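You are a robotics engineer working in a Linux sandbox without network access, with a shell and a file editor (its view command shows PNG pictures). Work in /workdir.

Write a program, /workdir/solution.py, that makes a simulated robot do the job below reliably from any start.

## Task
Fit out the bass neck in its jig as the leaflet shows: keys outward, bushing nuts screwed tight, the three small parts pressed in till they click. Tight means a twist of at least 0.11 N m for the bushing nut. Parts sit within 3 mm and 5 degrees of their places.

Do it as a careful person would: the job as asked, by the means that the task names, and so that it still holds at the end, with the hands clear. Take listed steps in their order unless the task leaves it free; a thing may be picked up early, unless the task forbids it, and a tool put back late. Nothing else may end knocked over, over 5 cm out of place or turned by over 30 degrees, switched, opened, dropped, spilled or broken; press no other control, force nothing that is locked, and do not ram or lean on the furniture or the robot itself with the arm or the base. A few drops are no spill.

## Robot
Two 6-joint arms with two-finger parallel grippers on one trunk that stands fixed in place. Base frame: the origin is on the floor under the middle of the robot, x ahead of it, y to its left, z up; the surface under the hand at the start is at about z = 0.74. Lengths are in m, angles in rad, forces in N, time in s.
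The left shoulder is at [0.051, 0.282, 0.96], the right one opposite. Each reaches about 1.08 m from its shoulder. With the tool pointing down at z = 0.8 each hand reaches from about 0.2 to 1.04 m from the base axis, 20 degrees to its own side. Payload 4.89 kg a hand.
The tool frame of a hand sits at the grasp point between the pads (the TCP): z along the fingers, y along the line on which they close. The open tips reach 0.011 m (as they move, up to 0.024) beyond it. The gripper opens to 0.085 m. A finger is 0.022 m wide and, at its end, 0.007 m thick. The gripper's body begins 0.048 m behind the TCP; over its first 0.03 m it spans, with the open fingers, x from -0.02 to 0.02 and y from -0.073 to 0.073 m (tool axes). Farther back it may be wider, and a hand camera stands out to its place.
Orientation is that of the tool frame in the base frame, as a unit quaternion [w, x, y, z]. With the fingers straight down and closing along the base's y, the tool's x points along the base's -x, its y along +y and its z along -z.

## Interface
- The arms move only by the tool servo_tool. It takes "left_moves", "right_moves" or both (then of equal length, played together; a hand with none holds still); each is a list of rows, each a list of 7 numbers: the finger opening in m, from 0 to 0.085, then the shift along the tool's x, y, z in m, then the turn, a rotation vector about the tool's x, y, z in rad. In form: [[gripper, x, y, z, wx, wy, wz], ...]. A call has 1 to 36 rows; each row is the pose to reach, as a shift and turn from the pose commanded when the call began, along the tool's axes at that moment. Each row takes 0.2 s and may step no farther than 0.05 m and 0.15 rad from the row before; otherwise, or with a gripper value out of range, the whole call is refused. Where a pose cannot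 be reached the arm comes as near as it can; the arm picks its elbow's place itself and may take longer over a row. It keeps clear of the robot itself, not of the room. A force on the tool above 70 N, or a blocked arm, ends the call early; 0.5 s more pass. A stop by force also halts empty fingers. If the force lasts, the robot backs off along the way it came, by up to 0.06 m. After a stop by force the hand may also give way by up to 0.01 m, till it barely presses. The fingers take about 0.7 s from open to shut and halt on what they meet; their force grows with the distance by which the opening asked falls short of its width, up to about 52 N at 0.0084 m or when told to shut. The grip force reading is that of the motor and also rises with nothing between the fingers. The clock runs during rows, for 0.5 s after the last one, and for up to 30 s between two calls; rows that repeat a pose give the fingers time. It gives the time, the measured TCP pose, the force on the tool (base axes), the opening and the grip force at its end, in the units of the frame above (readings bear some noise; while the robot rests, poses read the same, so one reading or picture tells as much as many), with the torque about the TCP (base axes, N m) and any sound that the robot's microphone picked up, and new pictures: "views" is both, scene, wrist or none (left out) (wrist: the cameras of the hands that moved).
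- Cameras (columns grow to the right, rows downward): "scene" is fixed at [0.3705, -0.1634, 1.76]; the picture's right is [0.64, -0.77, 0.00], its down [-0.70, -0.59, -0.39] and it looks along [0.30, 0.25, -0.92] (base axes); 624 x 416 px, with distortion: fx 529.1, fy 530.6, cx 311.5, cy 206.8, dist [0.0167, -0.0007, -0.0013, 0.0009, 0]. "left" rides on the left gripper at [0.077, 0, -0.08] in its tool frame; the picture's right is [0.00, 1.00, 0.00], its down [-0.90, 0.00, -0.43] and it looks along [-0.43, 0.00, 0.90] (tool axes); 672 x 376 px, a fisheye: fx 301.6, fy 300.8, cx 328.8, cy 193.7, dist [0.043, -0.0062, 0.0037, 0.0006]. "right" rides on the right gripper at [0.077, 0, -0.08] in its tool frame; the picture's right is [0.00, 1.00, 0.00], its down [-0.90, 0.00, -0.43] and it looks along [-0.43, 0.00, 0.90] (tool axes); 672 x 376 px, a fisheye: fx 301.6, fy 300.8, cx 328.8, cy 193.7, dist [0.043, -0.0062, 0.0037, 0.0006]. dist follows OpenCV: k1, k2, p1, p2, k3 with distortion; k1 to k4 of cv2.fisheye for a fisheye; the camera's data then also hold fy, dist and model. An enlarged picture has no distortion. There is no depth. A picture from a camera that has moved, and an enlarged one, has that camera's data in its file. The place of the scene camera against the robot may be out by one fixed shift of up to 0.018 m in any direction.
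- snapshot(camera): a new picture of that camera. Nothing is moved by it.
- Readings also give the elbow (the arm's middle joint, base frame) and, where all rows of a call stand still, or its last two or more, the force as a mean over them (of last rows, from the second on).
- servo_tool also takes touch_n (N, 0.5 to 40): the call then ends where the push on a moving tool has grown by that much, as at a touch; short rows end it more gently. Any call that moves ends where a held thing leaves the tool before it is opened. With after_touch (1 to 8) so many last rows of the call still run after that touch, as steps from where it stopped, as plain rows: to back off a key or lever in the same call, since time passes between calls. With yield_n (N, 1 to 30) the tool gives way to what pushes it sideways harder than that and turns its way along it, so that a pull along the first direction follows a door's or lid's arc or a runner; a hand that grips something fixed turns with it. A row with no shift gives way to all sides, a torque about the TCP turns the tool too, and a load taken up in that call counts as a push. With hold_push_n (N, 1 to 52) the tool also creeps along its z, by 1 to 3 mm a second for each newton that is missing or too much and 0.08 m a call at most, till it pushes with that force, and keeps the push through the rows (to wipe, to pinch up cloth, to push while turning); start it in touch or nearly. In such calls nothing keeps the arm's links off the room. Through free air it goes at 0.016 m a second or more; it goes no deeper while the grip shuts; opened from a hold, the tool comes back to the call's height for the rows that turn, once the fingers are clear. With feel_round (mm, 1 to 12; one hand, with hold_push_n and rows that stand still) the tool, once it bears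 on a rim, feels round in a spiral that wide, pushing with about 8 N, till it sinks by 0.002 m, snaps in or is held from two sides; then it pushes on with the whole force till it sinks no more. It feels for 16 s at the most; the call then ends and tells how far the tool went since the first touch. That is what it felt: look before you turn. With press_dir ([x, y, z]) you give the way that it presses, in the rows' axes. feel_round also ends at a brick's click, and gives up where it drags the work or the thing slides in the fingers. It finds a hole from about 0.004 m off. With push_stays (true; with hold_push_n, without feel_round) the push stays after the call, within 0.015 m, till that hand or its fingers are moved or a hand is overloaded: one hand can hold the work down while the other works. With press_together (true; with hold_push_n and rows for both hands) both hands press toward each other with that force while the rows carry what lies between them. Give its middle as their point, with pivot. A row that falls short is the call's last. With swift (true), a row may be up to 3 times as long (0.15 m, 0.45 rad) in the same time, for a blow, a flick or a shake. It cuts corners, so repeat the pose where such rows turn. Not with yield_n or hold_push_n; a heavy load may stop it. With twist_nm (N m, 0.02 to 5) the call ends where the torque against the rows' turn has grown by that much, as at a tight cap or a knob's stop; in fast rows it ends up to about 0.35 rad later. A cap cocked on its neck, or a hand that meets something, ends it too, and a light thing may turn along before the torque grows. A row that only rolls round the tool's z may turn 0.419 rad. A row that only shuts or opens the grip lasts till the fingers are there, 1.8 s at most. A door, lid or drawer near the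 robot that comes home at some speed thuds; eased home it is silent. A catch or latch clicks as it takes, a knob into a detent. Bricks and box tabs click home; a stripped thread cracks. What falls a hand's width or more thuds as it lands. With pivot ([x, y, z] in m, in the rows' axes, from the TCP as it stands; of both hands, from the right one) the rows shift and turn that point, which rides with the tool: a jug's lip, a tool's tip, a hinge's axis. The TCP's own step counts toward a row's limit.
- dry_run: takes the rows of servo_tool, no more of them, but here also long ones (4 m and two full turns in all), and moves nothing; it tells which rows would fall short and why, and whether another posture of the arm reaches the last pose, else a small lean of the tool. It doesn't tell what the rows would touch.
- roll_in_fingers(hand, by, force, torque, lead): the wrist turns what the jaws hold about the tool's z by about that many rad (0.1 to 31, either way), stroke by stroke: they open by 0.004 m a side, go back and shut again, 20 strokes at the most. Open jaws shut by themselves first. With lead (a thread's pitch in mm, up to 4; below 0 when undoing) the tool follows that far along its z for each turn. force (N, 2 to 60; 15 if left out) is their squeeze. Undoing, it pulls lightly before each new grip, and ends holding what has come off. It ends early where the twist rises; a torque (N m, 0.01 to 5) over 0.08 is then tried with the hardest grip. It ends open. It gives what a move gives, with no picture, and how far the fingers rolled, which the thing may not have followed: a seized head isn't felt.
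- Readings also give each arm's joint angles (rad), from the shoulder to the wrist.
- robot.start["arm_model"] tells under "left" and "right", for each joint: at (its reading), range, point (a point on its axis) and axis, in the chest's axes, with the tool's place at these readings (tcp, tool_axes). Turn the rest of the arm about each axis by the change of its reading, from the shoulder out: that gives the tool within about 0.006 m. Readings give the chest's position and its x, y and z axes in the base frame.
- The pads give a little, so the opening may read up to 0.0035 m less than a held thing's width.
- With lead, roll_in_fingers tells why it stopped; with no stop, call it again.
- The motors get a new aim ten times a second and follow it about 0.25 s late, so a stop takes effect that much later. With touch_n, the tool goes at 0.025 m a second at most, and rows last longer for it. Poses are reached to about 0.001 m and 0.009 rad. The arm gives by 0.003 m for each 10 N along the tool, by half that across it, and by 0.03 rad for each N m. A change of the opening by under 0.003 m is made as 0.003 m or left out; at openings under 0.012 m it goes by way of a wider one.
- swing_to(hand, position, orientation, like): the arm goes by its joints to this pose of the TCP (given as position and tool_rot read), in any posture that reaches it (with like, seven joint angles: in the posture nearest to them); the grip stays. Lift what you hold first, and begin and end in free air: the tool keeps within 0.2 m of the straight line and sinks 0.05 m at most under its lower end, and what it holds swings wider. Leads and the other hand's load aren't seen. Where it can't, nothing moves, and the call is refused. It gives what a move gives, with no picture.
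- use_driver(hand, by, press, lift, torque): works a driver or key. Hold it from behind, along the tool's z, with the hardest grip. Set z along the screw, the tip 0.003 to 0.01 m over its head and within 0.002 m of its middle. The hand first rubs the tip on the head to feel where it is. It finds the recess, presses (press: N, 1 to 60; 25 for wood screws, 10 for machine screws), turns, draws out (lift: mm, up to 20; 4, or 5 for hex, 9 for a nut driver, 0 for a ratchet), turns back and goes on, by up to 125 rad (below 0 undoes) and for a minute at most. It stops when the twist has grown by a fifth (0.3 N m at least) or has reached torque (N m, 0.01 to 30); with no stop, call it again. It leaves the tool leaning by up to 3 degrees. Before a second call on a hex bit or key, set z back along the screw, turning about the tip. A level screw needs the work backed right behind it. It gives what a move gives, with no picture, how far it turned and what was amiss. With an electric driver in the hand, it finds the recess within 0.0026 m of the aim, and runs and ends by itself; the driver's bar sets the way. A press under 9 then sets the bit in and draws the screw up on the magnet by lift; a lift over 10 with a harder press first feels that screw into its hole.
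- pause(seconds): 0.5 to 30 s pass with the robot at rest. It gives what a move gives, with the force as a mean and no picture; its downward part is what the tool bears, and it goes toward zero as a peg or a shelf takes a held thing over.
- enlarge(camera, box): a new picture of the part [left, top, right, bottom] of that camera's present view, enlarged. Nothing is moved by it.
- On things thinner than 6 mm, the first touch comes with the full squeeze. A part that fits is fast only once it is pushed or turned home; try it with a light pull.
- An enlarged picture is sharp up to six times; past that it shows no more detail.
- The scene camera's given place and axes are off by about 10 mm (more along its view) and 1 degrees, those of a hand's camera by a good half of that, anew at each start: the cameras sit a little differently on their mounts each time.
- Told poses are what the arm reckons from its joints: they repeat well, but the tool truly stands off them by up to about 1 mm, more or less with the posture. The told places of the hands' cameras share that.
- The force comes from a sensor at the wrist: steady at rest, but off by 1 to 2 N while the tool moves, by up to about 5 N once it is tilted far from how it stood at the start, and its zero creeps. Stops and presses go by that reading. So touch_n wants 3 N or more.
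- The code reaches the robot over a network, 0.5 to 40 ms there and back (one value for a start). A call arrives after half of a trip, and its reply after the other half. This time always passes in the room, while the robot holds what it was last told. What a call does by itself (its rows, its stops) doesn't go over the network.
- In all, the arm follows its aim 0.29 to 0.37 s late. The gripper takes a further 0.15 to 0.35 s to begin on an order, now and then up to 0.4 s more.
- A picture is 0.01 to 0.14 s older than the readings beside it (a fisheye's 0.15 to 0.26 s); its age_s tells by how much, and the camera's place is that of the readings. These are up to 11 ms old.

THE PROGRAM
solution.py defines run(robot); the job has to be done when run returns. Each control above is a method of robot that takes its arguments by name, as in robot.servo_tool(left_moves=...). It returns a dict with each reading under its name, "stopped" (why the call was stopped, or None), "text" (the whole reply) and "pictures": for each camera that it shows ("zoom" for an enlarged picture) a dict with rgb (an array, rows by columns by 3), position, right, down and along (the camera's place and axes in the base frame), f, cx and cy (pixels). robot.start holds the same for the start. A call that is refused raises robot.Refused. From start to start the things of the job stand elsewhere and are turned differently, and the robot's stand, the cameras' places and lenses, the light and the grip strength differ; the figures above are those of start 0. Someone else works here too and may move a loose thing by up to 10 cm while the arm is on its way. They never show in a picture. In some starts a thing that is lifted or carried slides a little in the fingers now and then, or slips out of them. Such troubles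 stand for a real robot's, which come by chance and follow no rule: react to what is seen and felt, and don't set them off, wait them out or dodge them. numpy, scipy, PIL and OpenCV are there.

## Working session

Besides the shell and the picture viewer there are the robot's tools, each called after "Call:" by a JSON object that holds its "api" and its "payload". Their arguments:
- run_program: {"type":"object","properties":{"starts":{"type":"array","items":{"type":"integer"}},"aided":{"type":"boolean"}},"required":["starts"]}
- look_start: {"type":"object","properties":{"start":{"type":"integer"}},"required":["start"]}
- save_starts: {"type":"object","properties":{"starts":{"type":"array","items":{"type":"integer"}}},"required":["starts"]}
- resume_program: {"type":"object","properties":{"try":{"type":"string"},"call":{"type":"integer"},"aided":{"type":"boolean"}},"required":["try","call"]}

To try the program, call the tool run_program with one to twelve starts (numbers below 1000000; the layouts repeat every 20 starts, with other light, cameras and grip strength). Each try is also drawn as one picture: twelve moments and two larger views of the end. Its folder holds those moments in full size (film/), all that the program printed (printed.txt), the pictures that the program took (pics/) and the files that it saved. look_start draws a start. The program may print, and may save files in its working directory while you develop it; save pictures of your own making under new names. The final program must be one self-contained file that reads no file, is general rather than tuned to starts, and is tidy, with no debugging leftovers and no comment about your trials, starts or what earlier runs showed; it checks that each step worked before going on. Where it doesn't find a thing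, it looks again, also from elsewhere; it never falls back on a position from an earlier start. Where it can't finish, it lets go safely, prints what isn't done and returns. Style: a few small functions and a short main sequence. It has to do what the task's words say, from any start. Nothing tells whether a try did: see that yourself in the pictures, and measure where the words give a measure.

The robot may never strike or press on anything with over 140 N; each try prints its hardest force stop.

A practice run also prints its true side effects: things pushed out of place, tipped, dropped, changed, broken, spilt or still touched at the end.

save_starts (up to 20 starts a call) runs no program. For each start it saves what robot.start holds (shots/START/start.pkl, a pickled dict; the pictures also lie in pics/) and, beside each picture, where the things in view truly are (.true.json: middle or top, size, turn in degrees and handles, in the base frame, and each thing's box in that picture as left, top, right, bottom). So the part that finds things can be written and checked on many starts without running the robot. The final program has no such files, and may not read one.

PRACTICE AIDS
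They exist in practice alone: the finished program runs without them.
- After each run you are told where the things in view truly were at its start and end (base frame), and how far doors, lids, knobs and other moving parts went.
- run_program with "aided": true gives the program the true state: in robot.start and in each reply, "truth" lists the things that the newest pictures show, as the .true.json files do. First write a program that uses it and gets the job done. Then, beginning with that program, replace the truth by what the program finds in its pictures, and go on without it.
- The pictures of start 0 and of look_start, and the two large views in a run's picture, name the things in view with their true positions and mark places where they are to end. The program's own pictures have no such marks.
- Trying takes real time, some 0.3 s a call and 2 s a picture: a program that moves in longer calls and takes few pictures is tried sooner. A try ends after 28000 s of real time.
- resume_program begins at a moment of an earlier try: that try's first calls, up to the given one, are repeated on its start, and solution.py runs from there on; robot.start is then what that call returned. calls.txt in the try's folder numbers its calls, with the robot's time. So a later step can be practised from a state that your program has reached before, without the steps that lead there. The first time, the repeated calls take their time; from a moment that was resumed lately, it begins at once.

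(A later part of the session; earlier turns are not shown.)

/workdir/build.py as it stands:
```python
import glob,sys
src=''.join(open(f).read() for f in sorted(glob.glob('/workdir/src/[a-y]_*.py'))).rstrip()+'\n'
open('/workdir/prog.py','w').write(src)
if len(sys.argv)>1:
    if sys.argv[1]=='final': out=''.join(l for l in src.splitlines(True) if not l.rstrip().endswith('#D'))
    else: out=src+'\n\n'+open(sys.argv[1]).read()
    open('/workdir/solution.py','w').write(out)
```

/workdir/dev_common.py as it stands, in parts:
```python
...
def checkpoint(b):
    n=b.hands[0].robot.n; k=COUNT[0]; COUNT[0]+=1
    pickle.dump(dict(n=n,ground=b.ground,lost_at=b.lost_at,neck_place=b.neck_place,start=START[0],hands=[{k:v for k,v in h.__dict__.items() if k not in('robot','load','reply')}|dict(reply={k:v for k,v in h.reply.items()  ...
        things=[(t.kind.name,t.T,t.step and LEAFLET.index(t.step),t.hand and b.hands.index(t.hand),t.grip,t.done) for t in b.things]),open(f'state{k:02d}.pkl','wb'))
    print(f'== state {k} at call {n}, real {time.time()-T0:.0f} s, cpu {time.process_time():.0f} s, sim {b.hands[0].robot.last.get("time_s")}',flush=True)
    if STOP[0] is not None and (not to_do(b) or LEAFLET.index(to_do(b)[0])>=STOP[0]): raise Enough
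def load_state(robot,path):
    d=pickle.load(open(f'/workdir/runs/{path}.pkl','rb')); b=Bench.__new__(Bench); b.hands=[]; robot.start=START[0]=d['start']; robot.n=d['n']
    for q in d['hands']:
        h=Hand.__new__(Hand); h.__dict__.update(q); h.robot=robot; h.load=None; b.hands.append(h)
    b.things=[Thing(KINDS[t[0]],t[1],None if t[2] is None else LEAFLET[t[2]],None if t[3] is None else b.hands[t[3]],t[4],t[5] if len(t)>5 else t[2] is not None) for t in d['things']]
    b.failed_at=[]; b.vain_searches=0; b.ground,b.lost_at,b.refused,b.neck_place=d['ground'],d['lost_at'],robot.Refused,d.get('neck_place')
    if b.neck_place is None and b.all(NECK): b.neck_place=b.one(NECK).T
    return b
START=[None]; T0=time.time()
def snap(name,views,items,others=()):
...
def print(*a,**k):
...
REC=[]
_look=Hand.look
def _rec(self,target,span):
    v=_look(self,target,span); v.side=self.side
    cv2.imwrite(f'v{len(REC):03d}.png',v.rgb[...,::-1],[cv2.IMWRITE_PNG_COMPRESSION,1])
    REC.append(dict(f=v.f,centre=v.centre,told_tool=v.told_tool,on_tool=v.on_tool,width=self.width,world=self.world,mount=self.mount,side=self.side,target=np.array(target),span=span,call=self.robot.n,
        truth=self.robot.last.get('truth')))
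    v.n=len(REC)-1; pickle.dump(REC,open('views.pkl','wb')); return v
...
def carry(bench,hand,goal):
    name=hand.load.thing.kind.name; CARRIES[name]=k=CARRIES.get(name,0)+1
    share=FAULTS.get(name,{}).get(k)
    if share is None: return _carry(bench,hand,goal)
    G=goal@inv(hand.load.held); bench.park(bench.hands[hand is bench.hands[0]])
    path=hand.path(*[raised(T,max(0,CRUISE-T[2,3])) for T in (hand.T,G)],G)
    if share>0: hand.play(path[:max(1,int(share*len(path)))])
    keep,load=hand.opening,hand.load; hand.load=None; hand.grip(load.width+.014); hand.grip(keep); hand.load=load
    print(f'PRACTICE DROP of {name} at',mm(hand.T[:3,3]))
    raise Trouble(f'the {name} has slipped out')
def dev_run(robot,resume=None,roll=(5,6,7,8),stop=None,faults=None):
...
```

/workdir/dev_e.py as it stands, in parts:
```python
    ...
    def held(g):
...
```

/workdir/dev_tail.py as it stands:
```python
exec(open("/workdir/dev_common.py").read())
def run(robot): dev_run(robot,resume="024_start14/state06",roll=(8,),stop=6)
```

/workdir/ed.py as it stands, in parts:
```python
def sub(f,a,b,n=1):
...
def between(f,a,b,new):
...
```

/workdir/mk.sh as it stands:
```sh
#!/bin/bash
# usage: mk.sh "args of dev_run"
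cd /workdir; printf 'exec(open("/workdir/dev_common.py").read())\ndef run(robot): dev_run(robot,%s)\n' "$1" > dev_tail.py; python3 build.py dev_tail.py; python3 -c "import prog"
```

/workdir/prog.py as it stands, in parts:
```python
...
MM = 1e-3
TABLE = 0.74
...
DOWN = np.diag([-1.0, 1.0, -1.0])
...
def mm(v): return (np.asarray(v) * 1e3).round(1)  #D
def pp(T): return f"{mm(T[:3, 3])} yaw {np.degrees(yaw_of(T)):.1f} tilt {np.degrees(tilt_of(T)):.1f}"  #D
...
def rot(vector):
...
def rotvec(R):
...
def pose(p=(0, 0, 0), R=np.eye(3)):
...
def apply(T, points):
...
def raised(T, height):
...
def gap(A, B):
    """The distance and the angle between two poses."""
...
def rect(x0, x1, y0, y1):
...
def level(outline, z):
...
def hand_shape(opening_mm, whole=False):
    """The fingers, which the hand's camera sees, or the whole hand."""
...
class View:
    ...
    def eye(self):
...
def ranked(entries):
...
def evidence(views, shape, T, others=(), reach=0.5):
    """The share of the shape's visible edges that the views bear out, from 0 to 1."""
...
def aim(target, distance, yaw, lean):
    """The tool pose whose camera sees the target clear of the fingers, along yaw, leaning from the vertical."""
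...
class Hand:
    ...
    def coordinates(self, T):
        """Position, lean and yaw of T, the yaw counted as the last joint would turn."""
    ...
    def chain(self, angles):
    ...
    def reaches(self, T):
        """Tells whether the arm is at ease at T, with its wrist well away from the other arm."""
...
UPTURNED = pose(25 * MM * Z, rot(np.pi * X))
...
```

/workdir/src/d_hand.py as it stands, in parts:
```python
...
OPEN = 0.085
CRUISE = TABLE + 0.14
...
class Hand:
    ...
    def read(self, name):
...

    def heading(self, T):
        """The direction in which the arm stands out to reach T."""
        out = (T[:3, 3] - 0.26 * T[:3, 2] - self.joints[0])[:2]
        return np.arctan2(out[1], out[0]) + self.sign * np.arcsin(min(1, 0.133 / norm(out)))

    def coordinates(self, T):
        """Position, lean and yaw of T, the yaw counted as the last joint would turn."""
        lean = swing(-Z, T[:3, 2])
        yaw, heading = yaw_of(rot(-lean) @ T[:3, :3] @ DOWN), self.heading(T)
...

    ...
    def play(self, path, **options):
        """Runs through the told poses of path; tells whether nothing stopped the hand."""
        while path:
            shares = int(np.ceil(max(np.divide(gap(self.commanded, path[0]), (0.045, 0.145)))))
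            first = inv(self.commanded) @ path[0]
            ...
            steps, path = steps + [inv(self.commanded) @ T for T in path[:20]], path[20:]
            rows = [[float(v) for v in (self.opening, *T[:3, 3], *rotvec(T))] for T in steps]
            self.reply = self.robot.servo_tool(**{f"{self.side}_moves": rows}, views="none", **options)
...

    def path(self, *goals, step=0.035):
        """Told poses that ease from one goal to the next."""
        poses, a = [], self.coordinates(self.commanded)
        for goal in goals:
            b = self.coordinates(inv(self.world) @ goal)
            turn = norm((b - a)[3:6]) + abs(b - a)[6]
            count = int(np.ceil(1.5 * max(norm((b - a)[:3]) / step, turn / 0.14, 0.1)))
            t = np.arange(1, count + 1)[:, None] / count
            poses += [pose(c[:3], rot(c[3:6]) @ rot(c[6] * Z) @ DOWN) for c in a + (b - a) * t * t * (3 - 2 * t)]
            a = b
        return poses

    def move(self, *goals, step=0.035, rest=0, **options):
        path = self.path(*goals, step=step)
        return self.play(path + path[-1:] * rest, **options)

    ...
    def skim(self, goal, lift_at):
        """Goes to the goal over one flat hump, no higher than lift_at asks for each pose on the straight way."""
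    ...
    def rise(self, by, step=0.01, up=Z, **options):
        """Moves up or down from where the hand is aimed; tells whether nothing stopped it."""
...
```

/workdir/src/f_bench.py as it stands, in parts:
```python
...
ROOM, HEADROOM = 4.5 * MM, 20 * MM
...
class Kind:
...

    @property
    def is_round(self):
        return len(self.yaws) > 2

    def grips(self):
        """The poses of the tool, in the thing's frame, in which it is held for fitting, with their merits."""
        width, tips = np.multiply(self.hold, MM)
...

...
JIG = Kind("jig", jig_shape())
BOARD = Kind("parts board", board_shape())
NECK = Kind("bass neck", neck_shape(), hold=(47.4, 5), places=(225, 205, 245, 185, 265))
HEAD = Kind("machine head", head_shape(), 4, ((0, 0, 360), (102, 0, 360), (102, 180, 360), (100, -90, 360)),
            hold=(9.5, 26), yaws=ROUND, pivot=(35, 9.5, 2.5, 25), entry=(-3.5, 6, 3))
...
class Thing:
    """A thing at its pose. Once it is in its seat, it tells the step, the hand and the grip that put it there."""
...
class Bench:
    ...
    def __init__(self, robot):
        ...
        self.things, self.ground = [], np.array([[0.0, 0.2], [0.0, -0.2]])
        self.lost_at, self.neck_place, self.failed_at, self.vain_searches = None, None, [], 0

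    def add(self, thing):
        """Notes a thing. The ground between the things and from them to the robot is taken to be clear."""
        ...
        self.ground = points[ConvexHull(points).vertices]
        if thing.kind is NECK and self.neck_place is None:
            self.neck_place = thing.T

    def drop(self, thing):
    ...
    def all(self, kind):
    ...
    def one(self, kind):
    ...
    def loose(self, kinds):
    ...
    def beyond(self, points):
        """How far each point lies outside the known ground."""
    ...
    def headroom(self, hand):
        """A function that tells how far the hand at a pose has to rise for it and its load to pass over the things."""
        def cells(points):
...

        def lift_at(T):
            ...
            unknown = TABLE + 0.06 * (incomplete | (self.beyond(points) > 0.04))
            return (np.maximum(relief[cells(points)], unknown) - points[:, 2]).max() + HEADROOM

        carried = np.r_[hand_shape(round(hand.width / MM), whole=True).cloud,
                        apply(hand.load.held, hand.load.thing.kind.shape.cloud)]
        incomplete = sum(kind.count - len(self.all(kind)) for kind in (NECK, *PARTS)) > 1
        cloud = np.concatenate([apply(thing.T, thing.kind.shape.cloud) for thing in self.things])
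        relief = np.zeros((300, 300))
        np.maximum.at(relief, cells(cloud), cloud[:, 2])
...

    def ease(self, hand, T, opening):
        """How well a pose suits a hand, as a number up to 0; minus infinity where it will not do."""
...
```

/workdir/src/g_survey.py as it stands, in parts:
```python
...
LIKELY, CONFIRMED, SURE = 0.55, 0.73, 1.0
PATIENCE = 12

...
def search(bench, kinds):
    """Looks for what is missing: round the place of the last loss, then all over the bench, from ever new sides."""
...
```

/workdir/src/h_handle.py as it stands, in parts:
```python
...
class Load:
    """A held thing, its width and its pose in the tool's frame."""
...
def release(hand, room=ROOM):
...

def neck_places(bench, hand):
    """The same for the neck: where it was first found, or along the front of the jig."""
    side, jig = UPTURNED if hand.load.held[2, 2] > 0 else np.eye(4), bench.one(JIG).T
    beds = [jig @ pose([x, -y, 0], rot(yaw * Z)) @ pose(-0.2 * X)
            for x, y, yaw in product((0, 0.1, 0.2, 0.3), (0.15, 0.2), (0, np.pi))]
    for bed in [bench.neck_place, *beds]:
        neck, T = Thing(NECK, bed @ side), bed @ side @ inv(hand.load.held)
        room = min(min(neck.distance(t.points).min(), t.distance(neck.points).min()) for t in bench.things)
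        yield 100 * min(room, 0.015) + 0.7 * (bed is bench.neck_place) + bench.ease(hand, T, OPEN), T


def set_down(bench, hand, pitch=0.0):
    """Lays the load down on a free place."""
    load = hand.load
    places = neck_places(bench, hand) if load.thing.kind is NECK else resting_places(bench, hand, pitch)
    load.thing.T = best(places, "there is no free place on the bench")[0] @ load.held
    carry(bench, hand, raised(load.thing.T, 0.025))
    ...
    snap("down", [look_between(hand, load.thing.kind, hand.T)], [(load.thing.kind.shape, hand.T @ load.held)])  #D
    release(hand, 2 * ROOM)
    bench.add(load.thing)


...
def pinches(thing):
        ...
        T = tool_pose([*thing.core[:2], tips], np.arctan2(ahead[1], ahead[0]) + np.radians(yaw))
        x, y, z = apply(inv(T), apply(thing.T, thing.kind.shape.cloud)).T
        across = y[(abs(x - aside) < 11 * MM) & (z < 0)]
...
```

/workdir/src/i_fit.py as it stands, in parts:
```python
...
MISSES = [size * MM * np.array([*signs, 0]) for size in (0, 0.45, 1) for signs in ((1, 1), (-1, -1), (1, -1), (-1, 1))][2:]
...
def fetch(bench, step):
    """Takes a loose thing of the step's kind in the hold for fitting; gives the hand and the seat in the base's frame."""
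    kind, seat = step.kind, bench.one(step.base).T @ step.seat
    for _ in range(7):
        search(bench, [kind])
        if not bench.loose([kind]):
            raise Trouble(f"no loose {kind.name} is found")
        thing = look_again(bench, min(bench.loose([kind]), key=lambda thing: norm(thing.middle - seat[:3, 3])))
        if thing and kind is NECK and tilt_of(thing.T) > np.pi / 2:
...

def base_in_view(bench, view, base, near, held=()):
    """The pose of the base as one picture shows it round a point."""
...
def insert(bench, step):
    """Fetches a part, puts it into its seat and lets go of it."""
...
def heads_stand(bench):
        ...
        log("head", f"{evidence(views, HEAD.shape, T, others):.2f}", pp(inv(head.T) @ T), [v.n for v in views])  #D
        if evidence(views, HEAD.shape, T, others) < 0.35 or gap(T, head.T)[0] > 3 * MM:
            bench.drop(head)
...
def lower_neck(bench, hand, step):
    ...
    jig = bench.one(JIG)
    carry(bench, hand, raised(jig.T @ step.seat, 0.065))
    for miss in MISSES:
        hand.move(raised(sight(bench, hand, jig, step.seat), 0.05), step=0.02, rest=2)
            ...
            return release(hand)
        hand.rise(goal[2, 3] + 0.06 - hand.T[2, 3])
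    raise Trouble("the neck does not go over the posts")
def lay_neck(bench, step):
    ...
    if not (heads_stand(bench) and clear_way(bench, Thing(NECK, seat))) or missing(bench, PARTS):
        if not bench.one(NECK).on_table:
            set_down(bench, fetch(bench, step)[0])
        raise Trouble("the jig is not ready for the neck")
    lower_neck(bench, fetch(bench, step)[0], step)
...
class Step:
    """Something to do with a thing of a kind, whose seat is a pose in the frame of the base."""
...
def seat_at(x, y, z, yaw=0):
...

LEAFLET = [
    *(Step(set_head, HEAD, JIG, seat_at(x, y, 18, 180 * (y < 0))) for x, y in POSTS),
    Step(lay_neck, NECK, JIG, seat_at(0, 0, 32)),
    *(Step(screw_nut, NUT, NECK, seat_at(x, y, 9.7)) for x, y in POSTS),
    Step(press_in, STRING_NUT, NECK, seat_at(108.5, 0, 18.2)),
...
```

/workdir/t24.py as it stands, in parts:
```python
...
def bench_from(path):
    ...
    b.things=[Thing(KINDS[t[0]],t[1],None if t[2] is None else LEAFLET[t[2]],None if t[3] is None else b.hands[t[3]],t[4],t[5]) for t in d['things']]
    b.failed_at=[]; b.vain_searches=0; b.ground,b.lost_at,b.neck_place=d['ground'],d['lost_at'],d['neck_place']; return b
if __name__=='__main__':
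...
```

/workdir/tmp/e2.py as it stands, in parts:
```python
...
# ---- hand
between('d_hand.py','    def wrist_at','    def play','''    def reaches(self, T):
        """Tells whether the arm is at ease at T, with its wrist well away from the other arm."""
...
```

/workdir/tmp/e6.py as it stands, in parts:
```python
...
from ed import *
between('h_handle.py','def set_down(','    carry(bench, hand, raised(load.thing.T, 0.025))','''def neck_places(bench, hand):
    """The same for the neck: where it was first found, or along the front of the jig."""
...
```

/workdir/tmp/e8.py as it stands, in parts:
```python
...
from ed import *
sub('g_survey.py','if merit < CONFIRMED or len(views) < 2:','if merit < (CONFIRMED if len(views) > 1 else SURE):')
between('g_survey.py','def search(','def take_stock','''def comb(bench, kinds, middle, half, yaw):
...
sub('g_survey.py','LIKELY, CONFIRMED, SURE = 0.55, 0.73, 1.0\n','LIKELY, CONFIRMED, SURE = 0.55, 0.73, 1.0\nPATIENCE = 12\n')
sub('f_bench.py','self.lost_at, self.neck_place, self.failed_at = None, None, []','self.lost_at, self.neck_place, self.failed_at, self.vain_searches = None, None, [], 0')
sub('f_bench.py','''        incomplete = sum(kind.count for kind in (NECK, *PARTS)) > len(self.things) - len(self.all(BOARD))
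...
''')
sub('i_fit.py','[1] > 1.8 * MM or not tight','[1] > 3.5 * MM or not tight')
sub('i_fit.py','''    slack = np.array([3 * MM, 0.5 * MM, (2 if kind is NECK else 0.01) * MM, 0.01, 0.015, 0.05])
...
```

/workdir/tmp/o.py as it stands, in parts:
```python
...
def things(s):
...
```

```bash
cd /workdir && cat > t32.py <<'EOF'
from t24 import *
b=bench_from('024_start14/state06'); h=b.hands[1]
def ik(self,T):
    heading = self.heading(T)
    q = np.array([-self.sign * heading, 0.4, 1.6, 2.0, 1.57, self.sign * (self.coordinates(T)[6] - heading)])
    for _ in range(20):
        F, points, axes = self.chain(q)
        error = np.r_[T[:3, 3] - F[:3, 3], rotvec(T @ inv(F))]
        if abs(error).max() < 1e-3: return q,points
        J = np.c_[np.cross(axes, F[:3, 3] - points), axes].T
        step = J.T @ np.linalg.solve(J @ J.T + 1e-4 * np.eye(6), error)
        q += step / max(1, 2 * abs(step).max())
    return None,None
for q in ([-1.349,-.663,2.501,1.503,1.398,-2.278],[-.602,-1.009,2.66,1.775,1.618,-.644]):
    T,P,_=h.chain(np.array(q)); print(pp(T),T[:3,2].round(2),T[:3,0].round(2)); print(P.round(3))
for tgt in ([.3256,-.6207,.75],[.3485,-.62,.75],[.33,-.5,.75],[.37,-.35,.75],[.34,-.3,.75]):
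  for (far,lean) in ((1,.3),(1.2,.55),(1.5,.8)):
    for yaw in (.9,1.4,-.9,-1.4):
        T=aim(np.array(tgt),.2*far,yaw,lean); q,P=ik(h,T)
        if h.reaches(T): print(tgt,lean,yaw,mm(T[:3,3]).round(),q.round(2),'wrist r',norm((T[:3,3]-.26*T[:3,2]-h.joints[0])[:2]).round(3))
print(h.robot.start['arm_model']['right']['range'])
EOF
python3 t32.py
```

```text
[ 260.23 -510.81  933.42] yaw 97.95 tilt 158.49 [ 0.1   0.35 -0.93] [-0.61 -0.72 -0.34]
[[ 0.06  -0.42   0.96 ]
 [ 0.194 -0.39   0.96 ]
 [ 0.009 -0.163  1.295]
 [ 0.092 -0.532  1.191]
 [ 0.216 -0.504  1.191]
 [ 0.247 -0.561  1.066]]
[ 261.2  -409.76  927.45] yaw -113.06 tilt 172.40 [ 0.08 -0.11 -0.99] [-1.   -0.04 -0.07]
[[ 0.06  -0.42   0.96 ]
 [ 0.138 -0.306  0.96 ]
 [-0.233 -0.211  1.186]
 [ 0.089 -0.432  1.155]
 [ 0.161 -0.327  1.155]
 [ 0.251 -0.394  1.068]]
[0.3256, -0.6207, 0.75] 0.3 0.9 [ 341. -602.  867.] [-1.05 -0.2   2.51  2.28  1.5  -1.95] wrist r 0.333
[0.3256, -0.6207, 0.75] 0.3 1.4 [ 330. -597.  867.] [-1.05 -0.22  2.51  2.23  1.52 -2.45] wrist r 0.332
[0.3256, -0.6207, 0.75] 0.3 -0.9 [ 341. -640.  867.] [-1.06 -0.15  2.52  2.44  1.56 -0.16] wrist r 0.336
[0.3256, -0.6207, 0.75] 0.3 -1.4 [ 330. -644.  867.] [-1.07 -0.16  2.52  2.44  1.6   0.33] wrist r 0.335
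[0.3256, -0.6207, 0.75] 0.55 0.9 [ 309. -642.  904.] [-1.35 -0.25  2.41  1.95  1.32 -2.28] wrist r 0.348
[0.3256, -0.6207, 0.75] 0.55 1.4 [ 321. -647.  904.] [-1.24 -0.12  2.29  1.88  1.41 -2.66] wrist r 0.396
[0.3256, -0.6207, 0.75] 0.55 -1.4 [ 321. -594.  904.] [-0.9  -0.42  2.66  2.54  1.73  0.48] wrist r 0.263
[0.3256, -0.6207, 0.75] 0.8 0.9 [ 259. -704.  934.] [-1.62 -0.1   2.21  1.62  1.24 -2.6 ] wrist r 0.411
[0.3256, -0.6207, 0.75] 0.8 1.4 [ 307. -726.  934.] [-1.37  0.11  1.98  1.54  1.37 -2.83] wrist r 0.499
[0.3485, -0.62, 0.75] 0.3 0.9 [ 363. -601.  867.] [-0.98 -0.14  2.47  2.3   1.49 -1.88] wrist r 0.351
[0.3485, -0.62, 0.75] 0.3 1.4 [ 353. -596.  867.] [-0.99 -0.16  2.47  2.26  1.52 -2.39] wrist r 0.35
[0.3485, -0.62, 0.75] 0.3 -0.9 [ 363. -639.  867.] [-1.   -0.1   2.47  2.45  1.56 -0.1 ] wrist r 0.354
[0.3485, -0.62, 0.75] 0.3 -1.4 [ 353. -644.  867.] [-1.   -0.11  2.48  2.44  1.6   0.4 ] wrist r 0.353
[0.3485, -0.62, 0.75] 0.55 0.9 [ 332. -641.  904.] [-1.28 -0.2   2.38  1.98  1.3  -2.21] wrist r 0.361
[0.3485, -0.62, 0.75] 0.55 1.4 [ 344. -646.  904.] [-1.18 -0.08  2.26  1.89  1.4  -2.6 ] wrist r 0.41
[0.3485, -0.62, 0.75] 0.55 -0.9 [ 332. -599.  904.] [-1.04 -0.47  2.69  2.55  1.52 -0.14] wrist r 0.247
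[0.3485, -0.62, 0.75] 0.55 -1.4 [ 344. -594.  904.] [-0.83 -0.33  2.62  2.57  1.75  0.55] wrist r 0.285
[0.3485, -0.62, 0.75] 0.8 0.9 [ 282. -704.  934.] [-1.56 -0.08  2.2   1.64  1.22 -2.54] wrist r 0.417
[0.3485, -0.62, 0.75] 0.8 1.4 [ 330. -725.  934.] [-1.32  0.13  1.95  1.55  1.35 -2.79] wrist r 0.509
[0.3485, -0.62, 0.75] 0.8 -1.4 [ 330. -515.  934.] [-0.42 -0.48  2.69  2.56  2.04  0.9 ] wrist r 0.251
[0.33, -0.5, 0.75] 0.3 0.9 [ 345. -481.  867.] [-0.76 -0.37  2.62  2.24  1.49 -1.66] wrist r 0.283
[0.33, -0.5, 0.75] 0.3 1.4 [ 334. -476.  867.] [-0.77 -0.39  2.62  2.18  1.5  -2.17] wrist r 0.281
[0.33, -0.5, 0.75] 0.3 -0.9 [ 345. -519.  867.] [-0.79 -0.34  2.63  2.38  1.58  0.11] wrist r 0.284
[0.33, -0.5, 0.75] 0.3 -1.4 [ 334. -524.  867.] [-0.79 -0.35  2.64  2.35  1.62  0.6 ] wrist r 0.283
[0.33, -0.5, 0.75] 0.55 1.4 [ 325. -526.  904.] [-1.07 -0.37  2.47  1.84  1.37 -2.5 ] wrist r 0.315
[0.33, -0.5, 0.75] 0.8 0.9 [ 264. -584.  934.] [-1.62 -0.45  2.44  1.5   1.25 -2.6 ] wrist r 0.298
[0.33, -0.5, 0.75] 0.8 1.4 [ 312. -605.  934.] [-1.29 -0.14  2.23  1.55  1.33 -2.76] wrist r 0.397
[0.33, -0.5, 0.75] 0.8 -1.4 [ 312. -395.  934.] [ 0.09 -0.46  2.59  2.18  2.15  1.48] wrist r 0.282
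[0.37, -0.35, 0.75] 0.3 0.9 [ 385. -331.  867.] [-0.2  -0.22  2.55  2.36  1.5  -1.1 ] wrist r 0.321
[0.37, -0.35, 0.75] 0.3 1.4 [ 374. -326.  867.] [-0.2  -0.24  2.55  2.31  1.49 -1.6 ] wrist r 0.319
[0.37, -0.35, 0.75] 0.3 -0.9 [ 385. -369.  867.] [-0.22 -0.22  2.56  2.4   1.62  0.68] wrist r 0.319
[0.37, -0.35, 0.75] 0.3 -1.4 [ 374. -374.  867.] [-0.23 -0.24  2.56  2.35  1.64  1.17] wrist r 0.318
[0.37, -0.35, 0.75] 0.55 1.4 [ 365. -376.  904.] [-0.59 -0.42  2.53  1.97  1.27 -2.01] wrist r 0.294
[0.37, -0.35, 0.75] 0.55 -0.9 [ 353. -329.  904.] [ 0.07 -0.36  2.6   2.44  1.84  0.95] wrist r 0.288
[0.37, -0.35, 0.75] 0.55 -1.4 [ 365. -324.  904.] [ 0.13 -0.23  2.47  2.25  1.9   1.53] wrist r 0.342
[0.37, -0.35, 0.75] 0.8 1.4 [ 352. -455.  934.] [-0.99 -0.37  2.41  1.59  1.19 -2.48] wrist r 0.32
[0.37, -0.35, 0.75] 0.8 -0.9 [ 304. -266.  934.] [ 0.56 -0.35  2.55  2.27  2.15  1.43] wrist r 0.308
[0.37, -0.35, 0.75] 0.8 -1.4 [ 352. -245.  934.] [ 0.51 -0.08  2.26  1.97  2.11  1.97] wrist r 0.414
[0.34, -0.3, 0.75] 0.3 0.9 [ 355. -281.  867.] [-0.04 -0.26  2.58  2.37  1.51 -0.93] wrist r 0.308
[0.34, -0.3, 0.75] 0.3 1.4 [ 344. -276.  867.] [-0.03 -0.28  2.58  2.31  1.49 -1.43] wrist r 0.307
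[0.34, -0.3, 0.75] 0.3 -0.9 [ 355. -319.  867.] [-0.06 -0.27  2.59  2.37  1.63  0.84] wrist r 0.306
[0.34, -0.3, 0.75] 0.3 -1.4 [ 344. -324.  867.] [-0.07 -0.29  2.59  2.32  1.65  1.33] wrist r 0.304
[0.34, -0.3, 0.75] 0.55 -0.9 [ 323. -279.  904.] [ 0.28 -0.35  2.58  2.35  1.88  1.16] wrist r 0.296
[0.34, -0.3, 0.75] 0.55 -1.4 [ 335. -274.  904.] [ 0.31 -0.23  2.44  2.17  1.9   1.71] wrist r 0.348
[0.34, -0.3, 0.75] 0.8 -0.9 [ 274. -216.  934.] [ 0.76 -0.27  2.46  2.13  2.15  1.67] wrist r 0.339
[0.34, -0.3, 0.75] 0.8 -1.4 [ 322. -195.  934.] [ 0.66 -0.03  2.19  1.86  2.08  2.14] wrist r 0.436
[[-2.96706, 2.96706], [-1.65806, 1.95477], [0.0, 0.0], [0.03491, 2.86234], [-1.15192, 4.76475], [-2.96706, 2.96706], [-3.05433, 3.05433]]
```

```bash
cd /workdir && cat > tmp/e9.py <<'EOF'
import sys; sys.path.insert(0,'/workdir')
from ed import *
# rows of any length are split; paths keep the wrist off the shoulder
between('d_hand.py','''            shares = int(np.ceil(max(np.divide(gap(self.commanded''','''            rows = [[float(v)''','''            steps, last = [], self.commanded
            while path and len(steps) < 20:
                shares, change = max(np.divide(gap(last, path[0]), (0.047, 0.145))), inv(last) @ path[0]
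                if shares > 1:
                    last = last @ pose(change[:3, 3] / np.ceil(shares), rot(rotvec(change) / np.ceil(shares)))
                else:
                    last, path = path[0], path[1:]
                steps.append(inv(self.commanded) @ last)
''')
between('d_hand.py','    def heading(self, T):','    def coordinates','''    def outward(self, T):
        """The level way from the shoulder to the wrist, with the tool at T."""
        return (T[:3, 3] - 0.26 * T[:3, 2] - self.joints[0]) * [1, 1, 0]

    def heading(self, T):
        """The direction in which the arm stands out to reach T."""
        out = self.outward(T)
        return np.arctan2(out[1], out[0]) + self.sign * np.arcsin(min(1, 0.133 / norm(out)))

''')
between('d_hand.py','    def path(self','    def move(','''    def path(self, *goals, step=0.035):
        """Told poses that ease from one goal to the next, with the wrist kept off the shoulder."""
        poses, ends = [], [self.commanded, *(inv(self.world) @ goal for goal in goals)]
        for A, B in zip(ends, ends[1:]):
            a, b = self.coordinates(A), self.coordinates(B)
            turn = norm((b - a)[3:6]) + abs(b - a)[6]
            count = int(np.ceil(1.5 * max(norm((b - a)[:3]) / step, turn / 0.14, 0.1)))
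            t = np.arange(1, count + 1)[:, None] / count
            least = min(0.3, norm(self.outward(A)), norm(self.outward(B)))
            for c in a + (b - a) * t * t * (3 - 2 * t):
                T = pose(c[:3], rot(c[3:6]) @ rot(c[6] * Z) @ DOWN)
                poses.append(pose(self.outward(T) * max(0, least / norm(self.outward(T)) - 1)) @ T)
        return poses

''')
# room for a load that sags
sub('f_bench.py','''            return (np.maximum(relief[cells(points)], unknown) - points[:, 2]).max() + HEADROOM

        carried = np.r_[hand_shape(round(hand.width / MM), whole=True).cloud,
                        apply(hand.load.held, hand.load.thing.kind.shape.cloud)]
''','''            return (np.maximum(relief[cells(points)], unknown) + sag - points[:, 2]).max() + HEADROOM

        body = hand_shape(round(hand.width / MM), whole=True).cloud
        load = apply(hand.load.held, hand.load.thing.kind.shape.cloud)
        carried, sag = np.r_[body, load], np.r_[np.zeros(len(body)), 0.11 * norm(load, axis=1)]
''')
sub('f_bench.py','''"""A function that tells how far the hand at a pose has to rise for it and its load to pass over the things."""''','''"""A function that tells how far the hand at a pose has to rise to pass over the things, even if its load sags."""''')
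sub('f_bench.py','hold=(47.4, 5), places=(225, 205, 245, 185, 265))','hold=(46.3, 5), places=(195, 175, 215, 235, 155, 255))')
sub('f_bench.py','self.lost_at, self.neck_place, self.failed_at, self.vain_searches = None, None, [], 0','self.lost_at, self.failed_at, self.vain_searches = None, [], 0')
sub('f_bench.py','''        if thing.kind is NECK and self.neck_place is None:
            self.neck_place = thing.T
''','')
sub('f_bench.py','''        cloud = np.concatenate([apply(thing.T, thing.kind.shape.cloud) for thing in self.things])
''','''        cloud = np.concatenate([thing.cloud for thing in self.things])
''')
sub('f_bench.py','''    @property
    def on_table''','''    @property
    def cloud(self):
        return apply(self.T, self.kind.shape.cloud)

    @property
    def on_table''')
sub('h_handle.py','apply(inv(T), apply(thing.T, thing.kind.shape.cloud)).T','apply(inv(T), thing.cloud).T')
between('h_handle.py','def neck_places(','def set_down(','''def neck_places(bench, hand):
    """The same for the neck. Where it has lain aslant, something may be hidden."""
    load, jig = hand.load, bench.one(JIG).T
    side = UPTURNED if load.held[2, 2] > 0 else np.eye(4)
    cloud = np.concatenate([thing.cloud[::3] for thing in bench.things + [load.thing] * (not load.thing.on_table)])
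    for x, y, turn, yaw in product(np.arange(0, 0.5, 0.05), np.arange(-0.24, 0.2, 0.03), (0, 180), range(-30, 31, 15)):
        bed = jig @ pose([x, y, 0], rot(np.radians(turn + yaw) * Z))
        room = norm((abs(apply(inv(bed), cloud)[:, :2]) - [0.255, 0.04]).clip(0), axis=1).min()
        ends = apply(bed, level(rect(-0.255, 0.255, -0.03, 0.03), 0))
        if room > 0 and ends[:, 0].min() > 0.32:
            T = bed @ side @ pose(-NECK.shape.middle * X) @ inv(load.held)
            outside = max(0, bench.beyond(ends).max())
            yield 60 * min(room, 0.03) - 30 * outside - 0.1 * gap(T, hand.T)[1] + bench.ease(hand, T, OPEN), T


''')
sub('h_handle.py','''    release(hand, 2 * ROOM)
    bench.add(load.thing)''','''    load.thing.T = raised(load.thing.T, max(0, (hand.T @ load.held)[2, 3] - load.thing.T[2, 3]))
    release(hand, 2 * ROOM)
    bench.add(load.thing)''')
sub('i_fit.py','raised(jig.T @ step.seat, 0.065))\n    for miss in MISSES:','raised(jig.T @ step.seat, 0.085))\n    for miss in MISSES[:3]:')
sub('i_fit.py','hand.rise(goal[2, 3] + 0.06 - hand.T[2, 3])','hand.rise(goal[2, 3] + 0.075 - hand.T[2, 3])')
sub('i_fit.py','if evidence(views, HEAD.shape, T, others) < 0.35 or','if evidence(views, HEAD.shape, T, others) < 0.47 or')
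sub('i_fit.py','''        if not bench.one(NECK).on_table:
            set_down(bench, fetch(bench, step)[0])
''','''        uncover(bench)
''')
sub('i_fit.py','''    for _ in range(7):
        search(bench, [kind])
''','''    for _ in range(7):
        if kind is not NECK and not bench.loose([kind]):
            uncover(bench)
        search(bench, [kind])
''')
sub('i_fit.py','''def base_in_view(''','''def uncover(bench):
    """Moves the neck to a free place, if it is loose and lies on something."""
    if any(not neck.on_table for neck in bench.loose([NECK])):
        set_down(bench, fetch(bench, LAY_NECK)[0])


def base_in_view(''')
sub('i_fit.py','''LEAFLET = [''','''LAY_NECK = Step(lay_neck, NECK, JIG, seat_at(0, 0, 32))
LEAFLET = [''')
sub('i_fit.py','''    Step(lay_neck, NECK, JIG, seat_at(0, 0, 32)),
''','''    LAY_NECK,
''')
sub('g_survey.py','PATIENCE = 12','PATIENCE = 9')
EOF
python3 tmp/e9.py; python3 build.py
python3 - <<'EOF'
s=open('dev_common.py').read()
s=s.replace("neck_place=b.neck_place,","").replace("b.ground,b.lost_at,b.refused,b.neck_place=d['ground'],d['lost_at'],robot.Refused,d.get('neck_place')","b.ground,b.lost_at,b.refused=d['ground'],d['lost_at'],robot.Refused").replace("    if b.neck_place is None and b.all(NECK): b.neck_place=b.one(NECK).T\n","")
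s=s.replace("START=[None]; T0=time.time()","START=[None]; T0=time.time(); PATIENCE=2")
s=s.replace("    v=_look(self,target,span); v.side=self.side\n","    if len(REC)>480: raise Enough\n    v=_look(self,target,span); v.side=self.side\n")
s=s.replace("""    path=hand.path(*[raised(T,max(0,CRUISE-T[2,3])) for T in (hand.T,G)],G)
    if share>0: hand.play(path[:max(1,int(share*len(path)))])
""","""    if share>0:
        a,b=hand.coordinates(hand.T),hand.coordinates(G); c=a+(b-a)*share; M=pose(c[:3],rot(c[3:6])@rot(c[6]*Z)@DOWN)
        lift=bench.headroom(hand); hand.skim(raised(M,max(0,lift(M))),lift)
""")
open('dev_common.py','w').write(s)
s=open('t24.py').read().replace("b.ground,b.lost_at,b.neck_place=d['ground'],d['lost_at'],d['neck_place']","b.ground,b.lost_at=d['ground'],d['lost_at']"); open('t24.py','w').write(s)
EOF
cat > t33.py <<'EOF'
from t24 import *
import matplotlib; matplotlib.use('Agg')
EOF
cat > t33.py <<'EOF'
from t24 import *
for st in ('026_start14/state00','024_start3/state05','024_start11/state06','024_start19/state04'):
    b=bench_from(st); n=(b.all(NECK) or [Thing(NECK,pose([.7,0,TABLE]))])[0]
    if n in b.things: b.things.remove(n)
    print(st,len(b.things),pp(n.T))
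    for h in b.hands:
        h.load=Load(n,.046,inv(list(NECK.grips())[0][1])); t0=time.time()
        O=ranked(o for o in neck_places(b,h) if o[0]>-np.inf)
        print('  ',h.side,len(O),f'{time.time()-t0:.1f}s',[(round(m,2),pp(T@h.load.held)) for m,T in O[:2]])
EOF
python3 t33.py
```

```text
026_start14/state00 13 [ 813.5  -148.57  740.  ] yaw -97.20 tilt 0.02
   left 7 1.1s [(np.float64(1.52), '[ 386.04 -181.02  740.  ] yaw -59.93 tilt 0.00'), (np.float64(0.45), '[470.32 188.13 740.  ] yaw -104.93 tilt 0.00')]
   right 147 0.8s [(np.float64(1.71), '[ 386.04 -181.02  740.  ] yaw -59.93 tilt 0.00'), (np.float64(1.43), '[ 372.02 -161.99  740.  ] yaw -74.93 tilt 0.00')]
024_start3/state05 13 [693.44 -56.1  739.97] yaw -90.66 tilt 0.02
   left 44 0.9s [(np.float64(1.1), '[ 681.38 -437.92  740.  ] yaw 90.02 tilt 0.00'), (np.float64(0.19), '[441.25 -56.6  740.  ] yaw -89.98 tilt 0.00')]
   right 119 0.7s [(np.float64(1.41), '[ 681.38 -437.92  740.  ] yaw 90.02 tilt 0.00'), (np.float64(1.18), '[681.25 -56.52 740.  ] yaw -89.98 tilt 0.00')]
024_start11/state06 6 [700.   0. 740.] yaw 0.00 tilt 0.00
   left 66 1.0s [(np.float64(1.6), '[353.48 142.6  740.  ] yaw -90.04 tilt 0.00'), (np.float64(1.6), '[383.48 142.58 740.  ] yaw -90.04 tilt 0.00')]
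   right 206 0.8s [(np.float64(1.74), '[ 353.25 -157.4   740.  ] yaw -90.04 tilt 0.00'), (np.float64(1.74), '[ 383.25 -157.42  740.  ] yaw -90.04 tilt 0.00')]
024_start19/state04 13 [694.   -45.23 740.  ] yaw -90.72 tilt 0.01
   left 35 0.9s [(np.float64(1.55), '[381.56  43.3  740.  ] yaw -90.13 tilt 0.00'), (np.float64(1.53), '[381.44  -6.7  740.  ] yaw -90.13 tilt 0.00')]
   right 131 0.7s [(np.float64(1.65), '[ 380.66 -338.1   740.  ] yaw 89.87 tilt 0.00'), (np.float64(1.65), '[ 350.55 -388.03  740.  ] yaw 89.87 tilt 0.00')]
```

```bash
cd /workdir && cp -r src tmp/src_v4 && ./mk.sh ''
```

```text
(no output)
```

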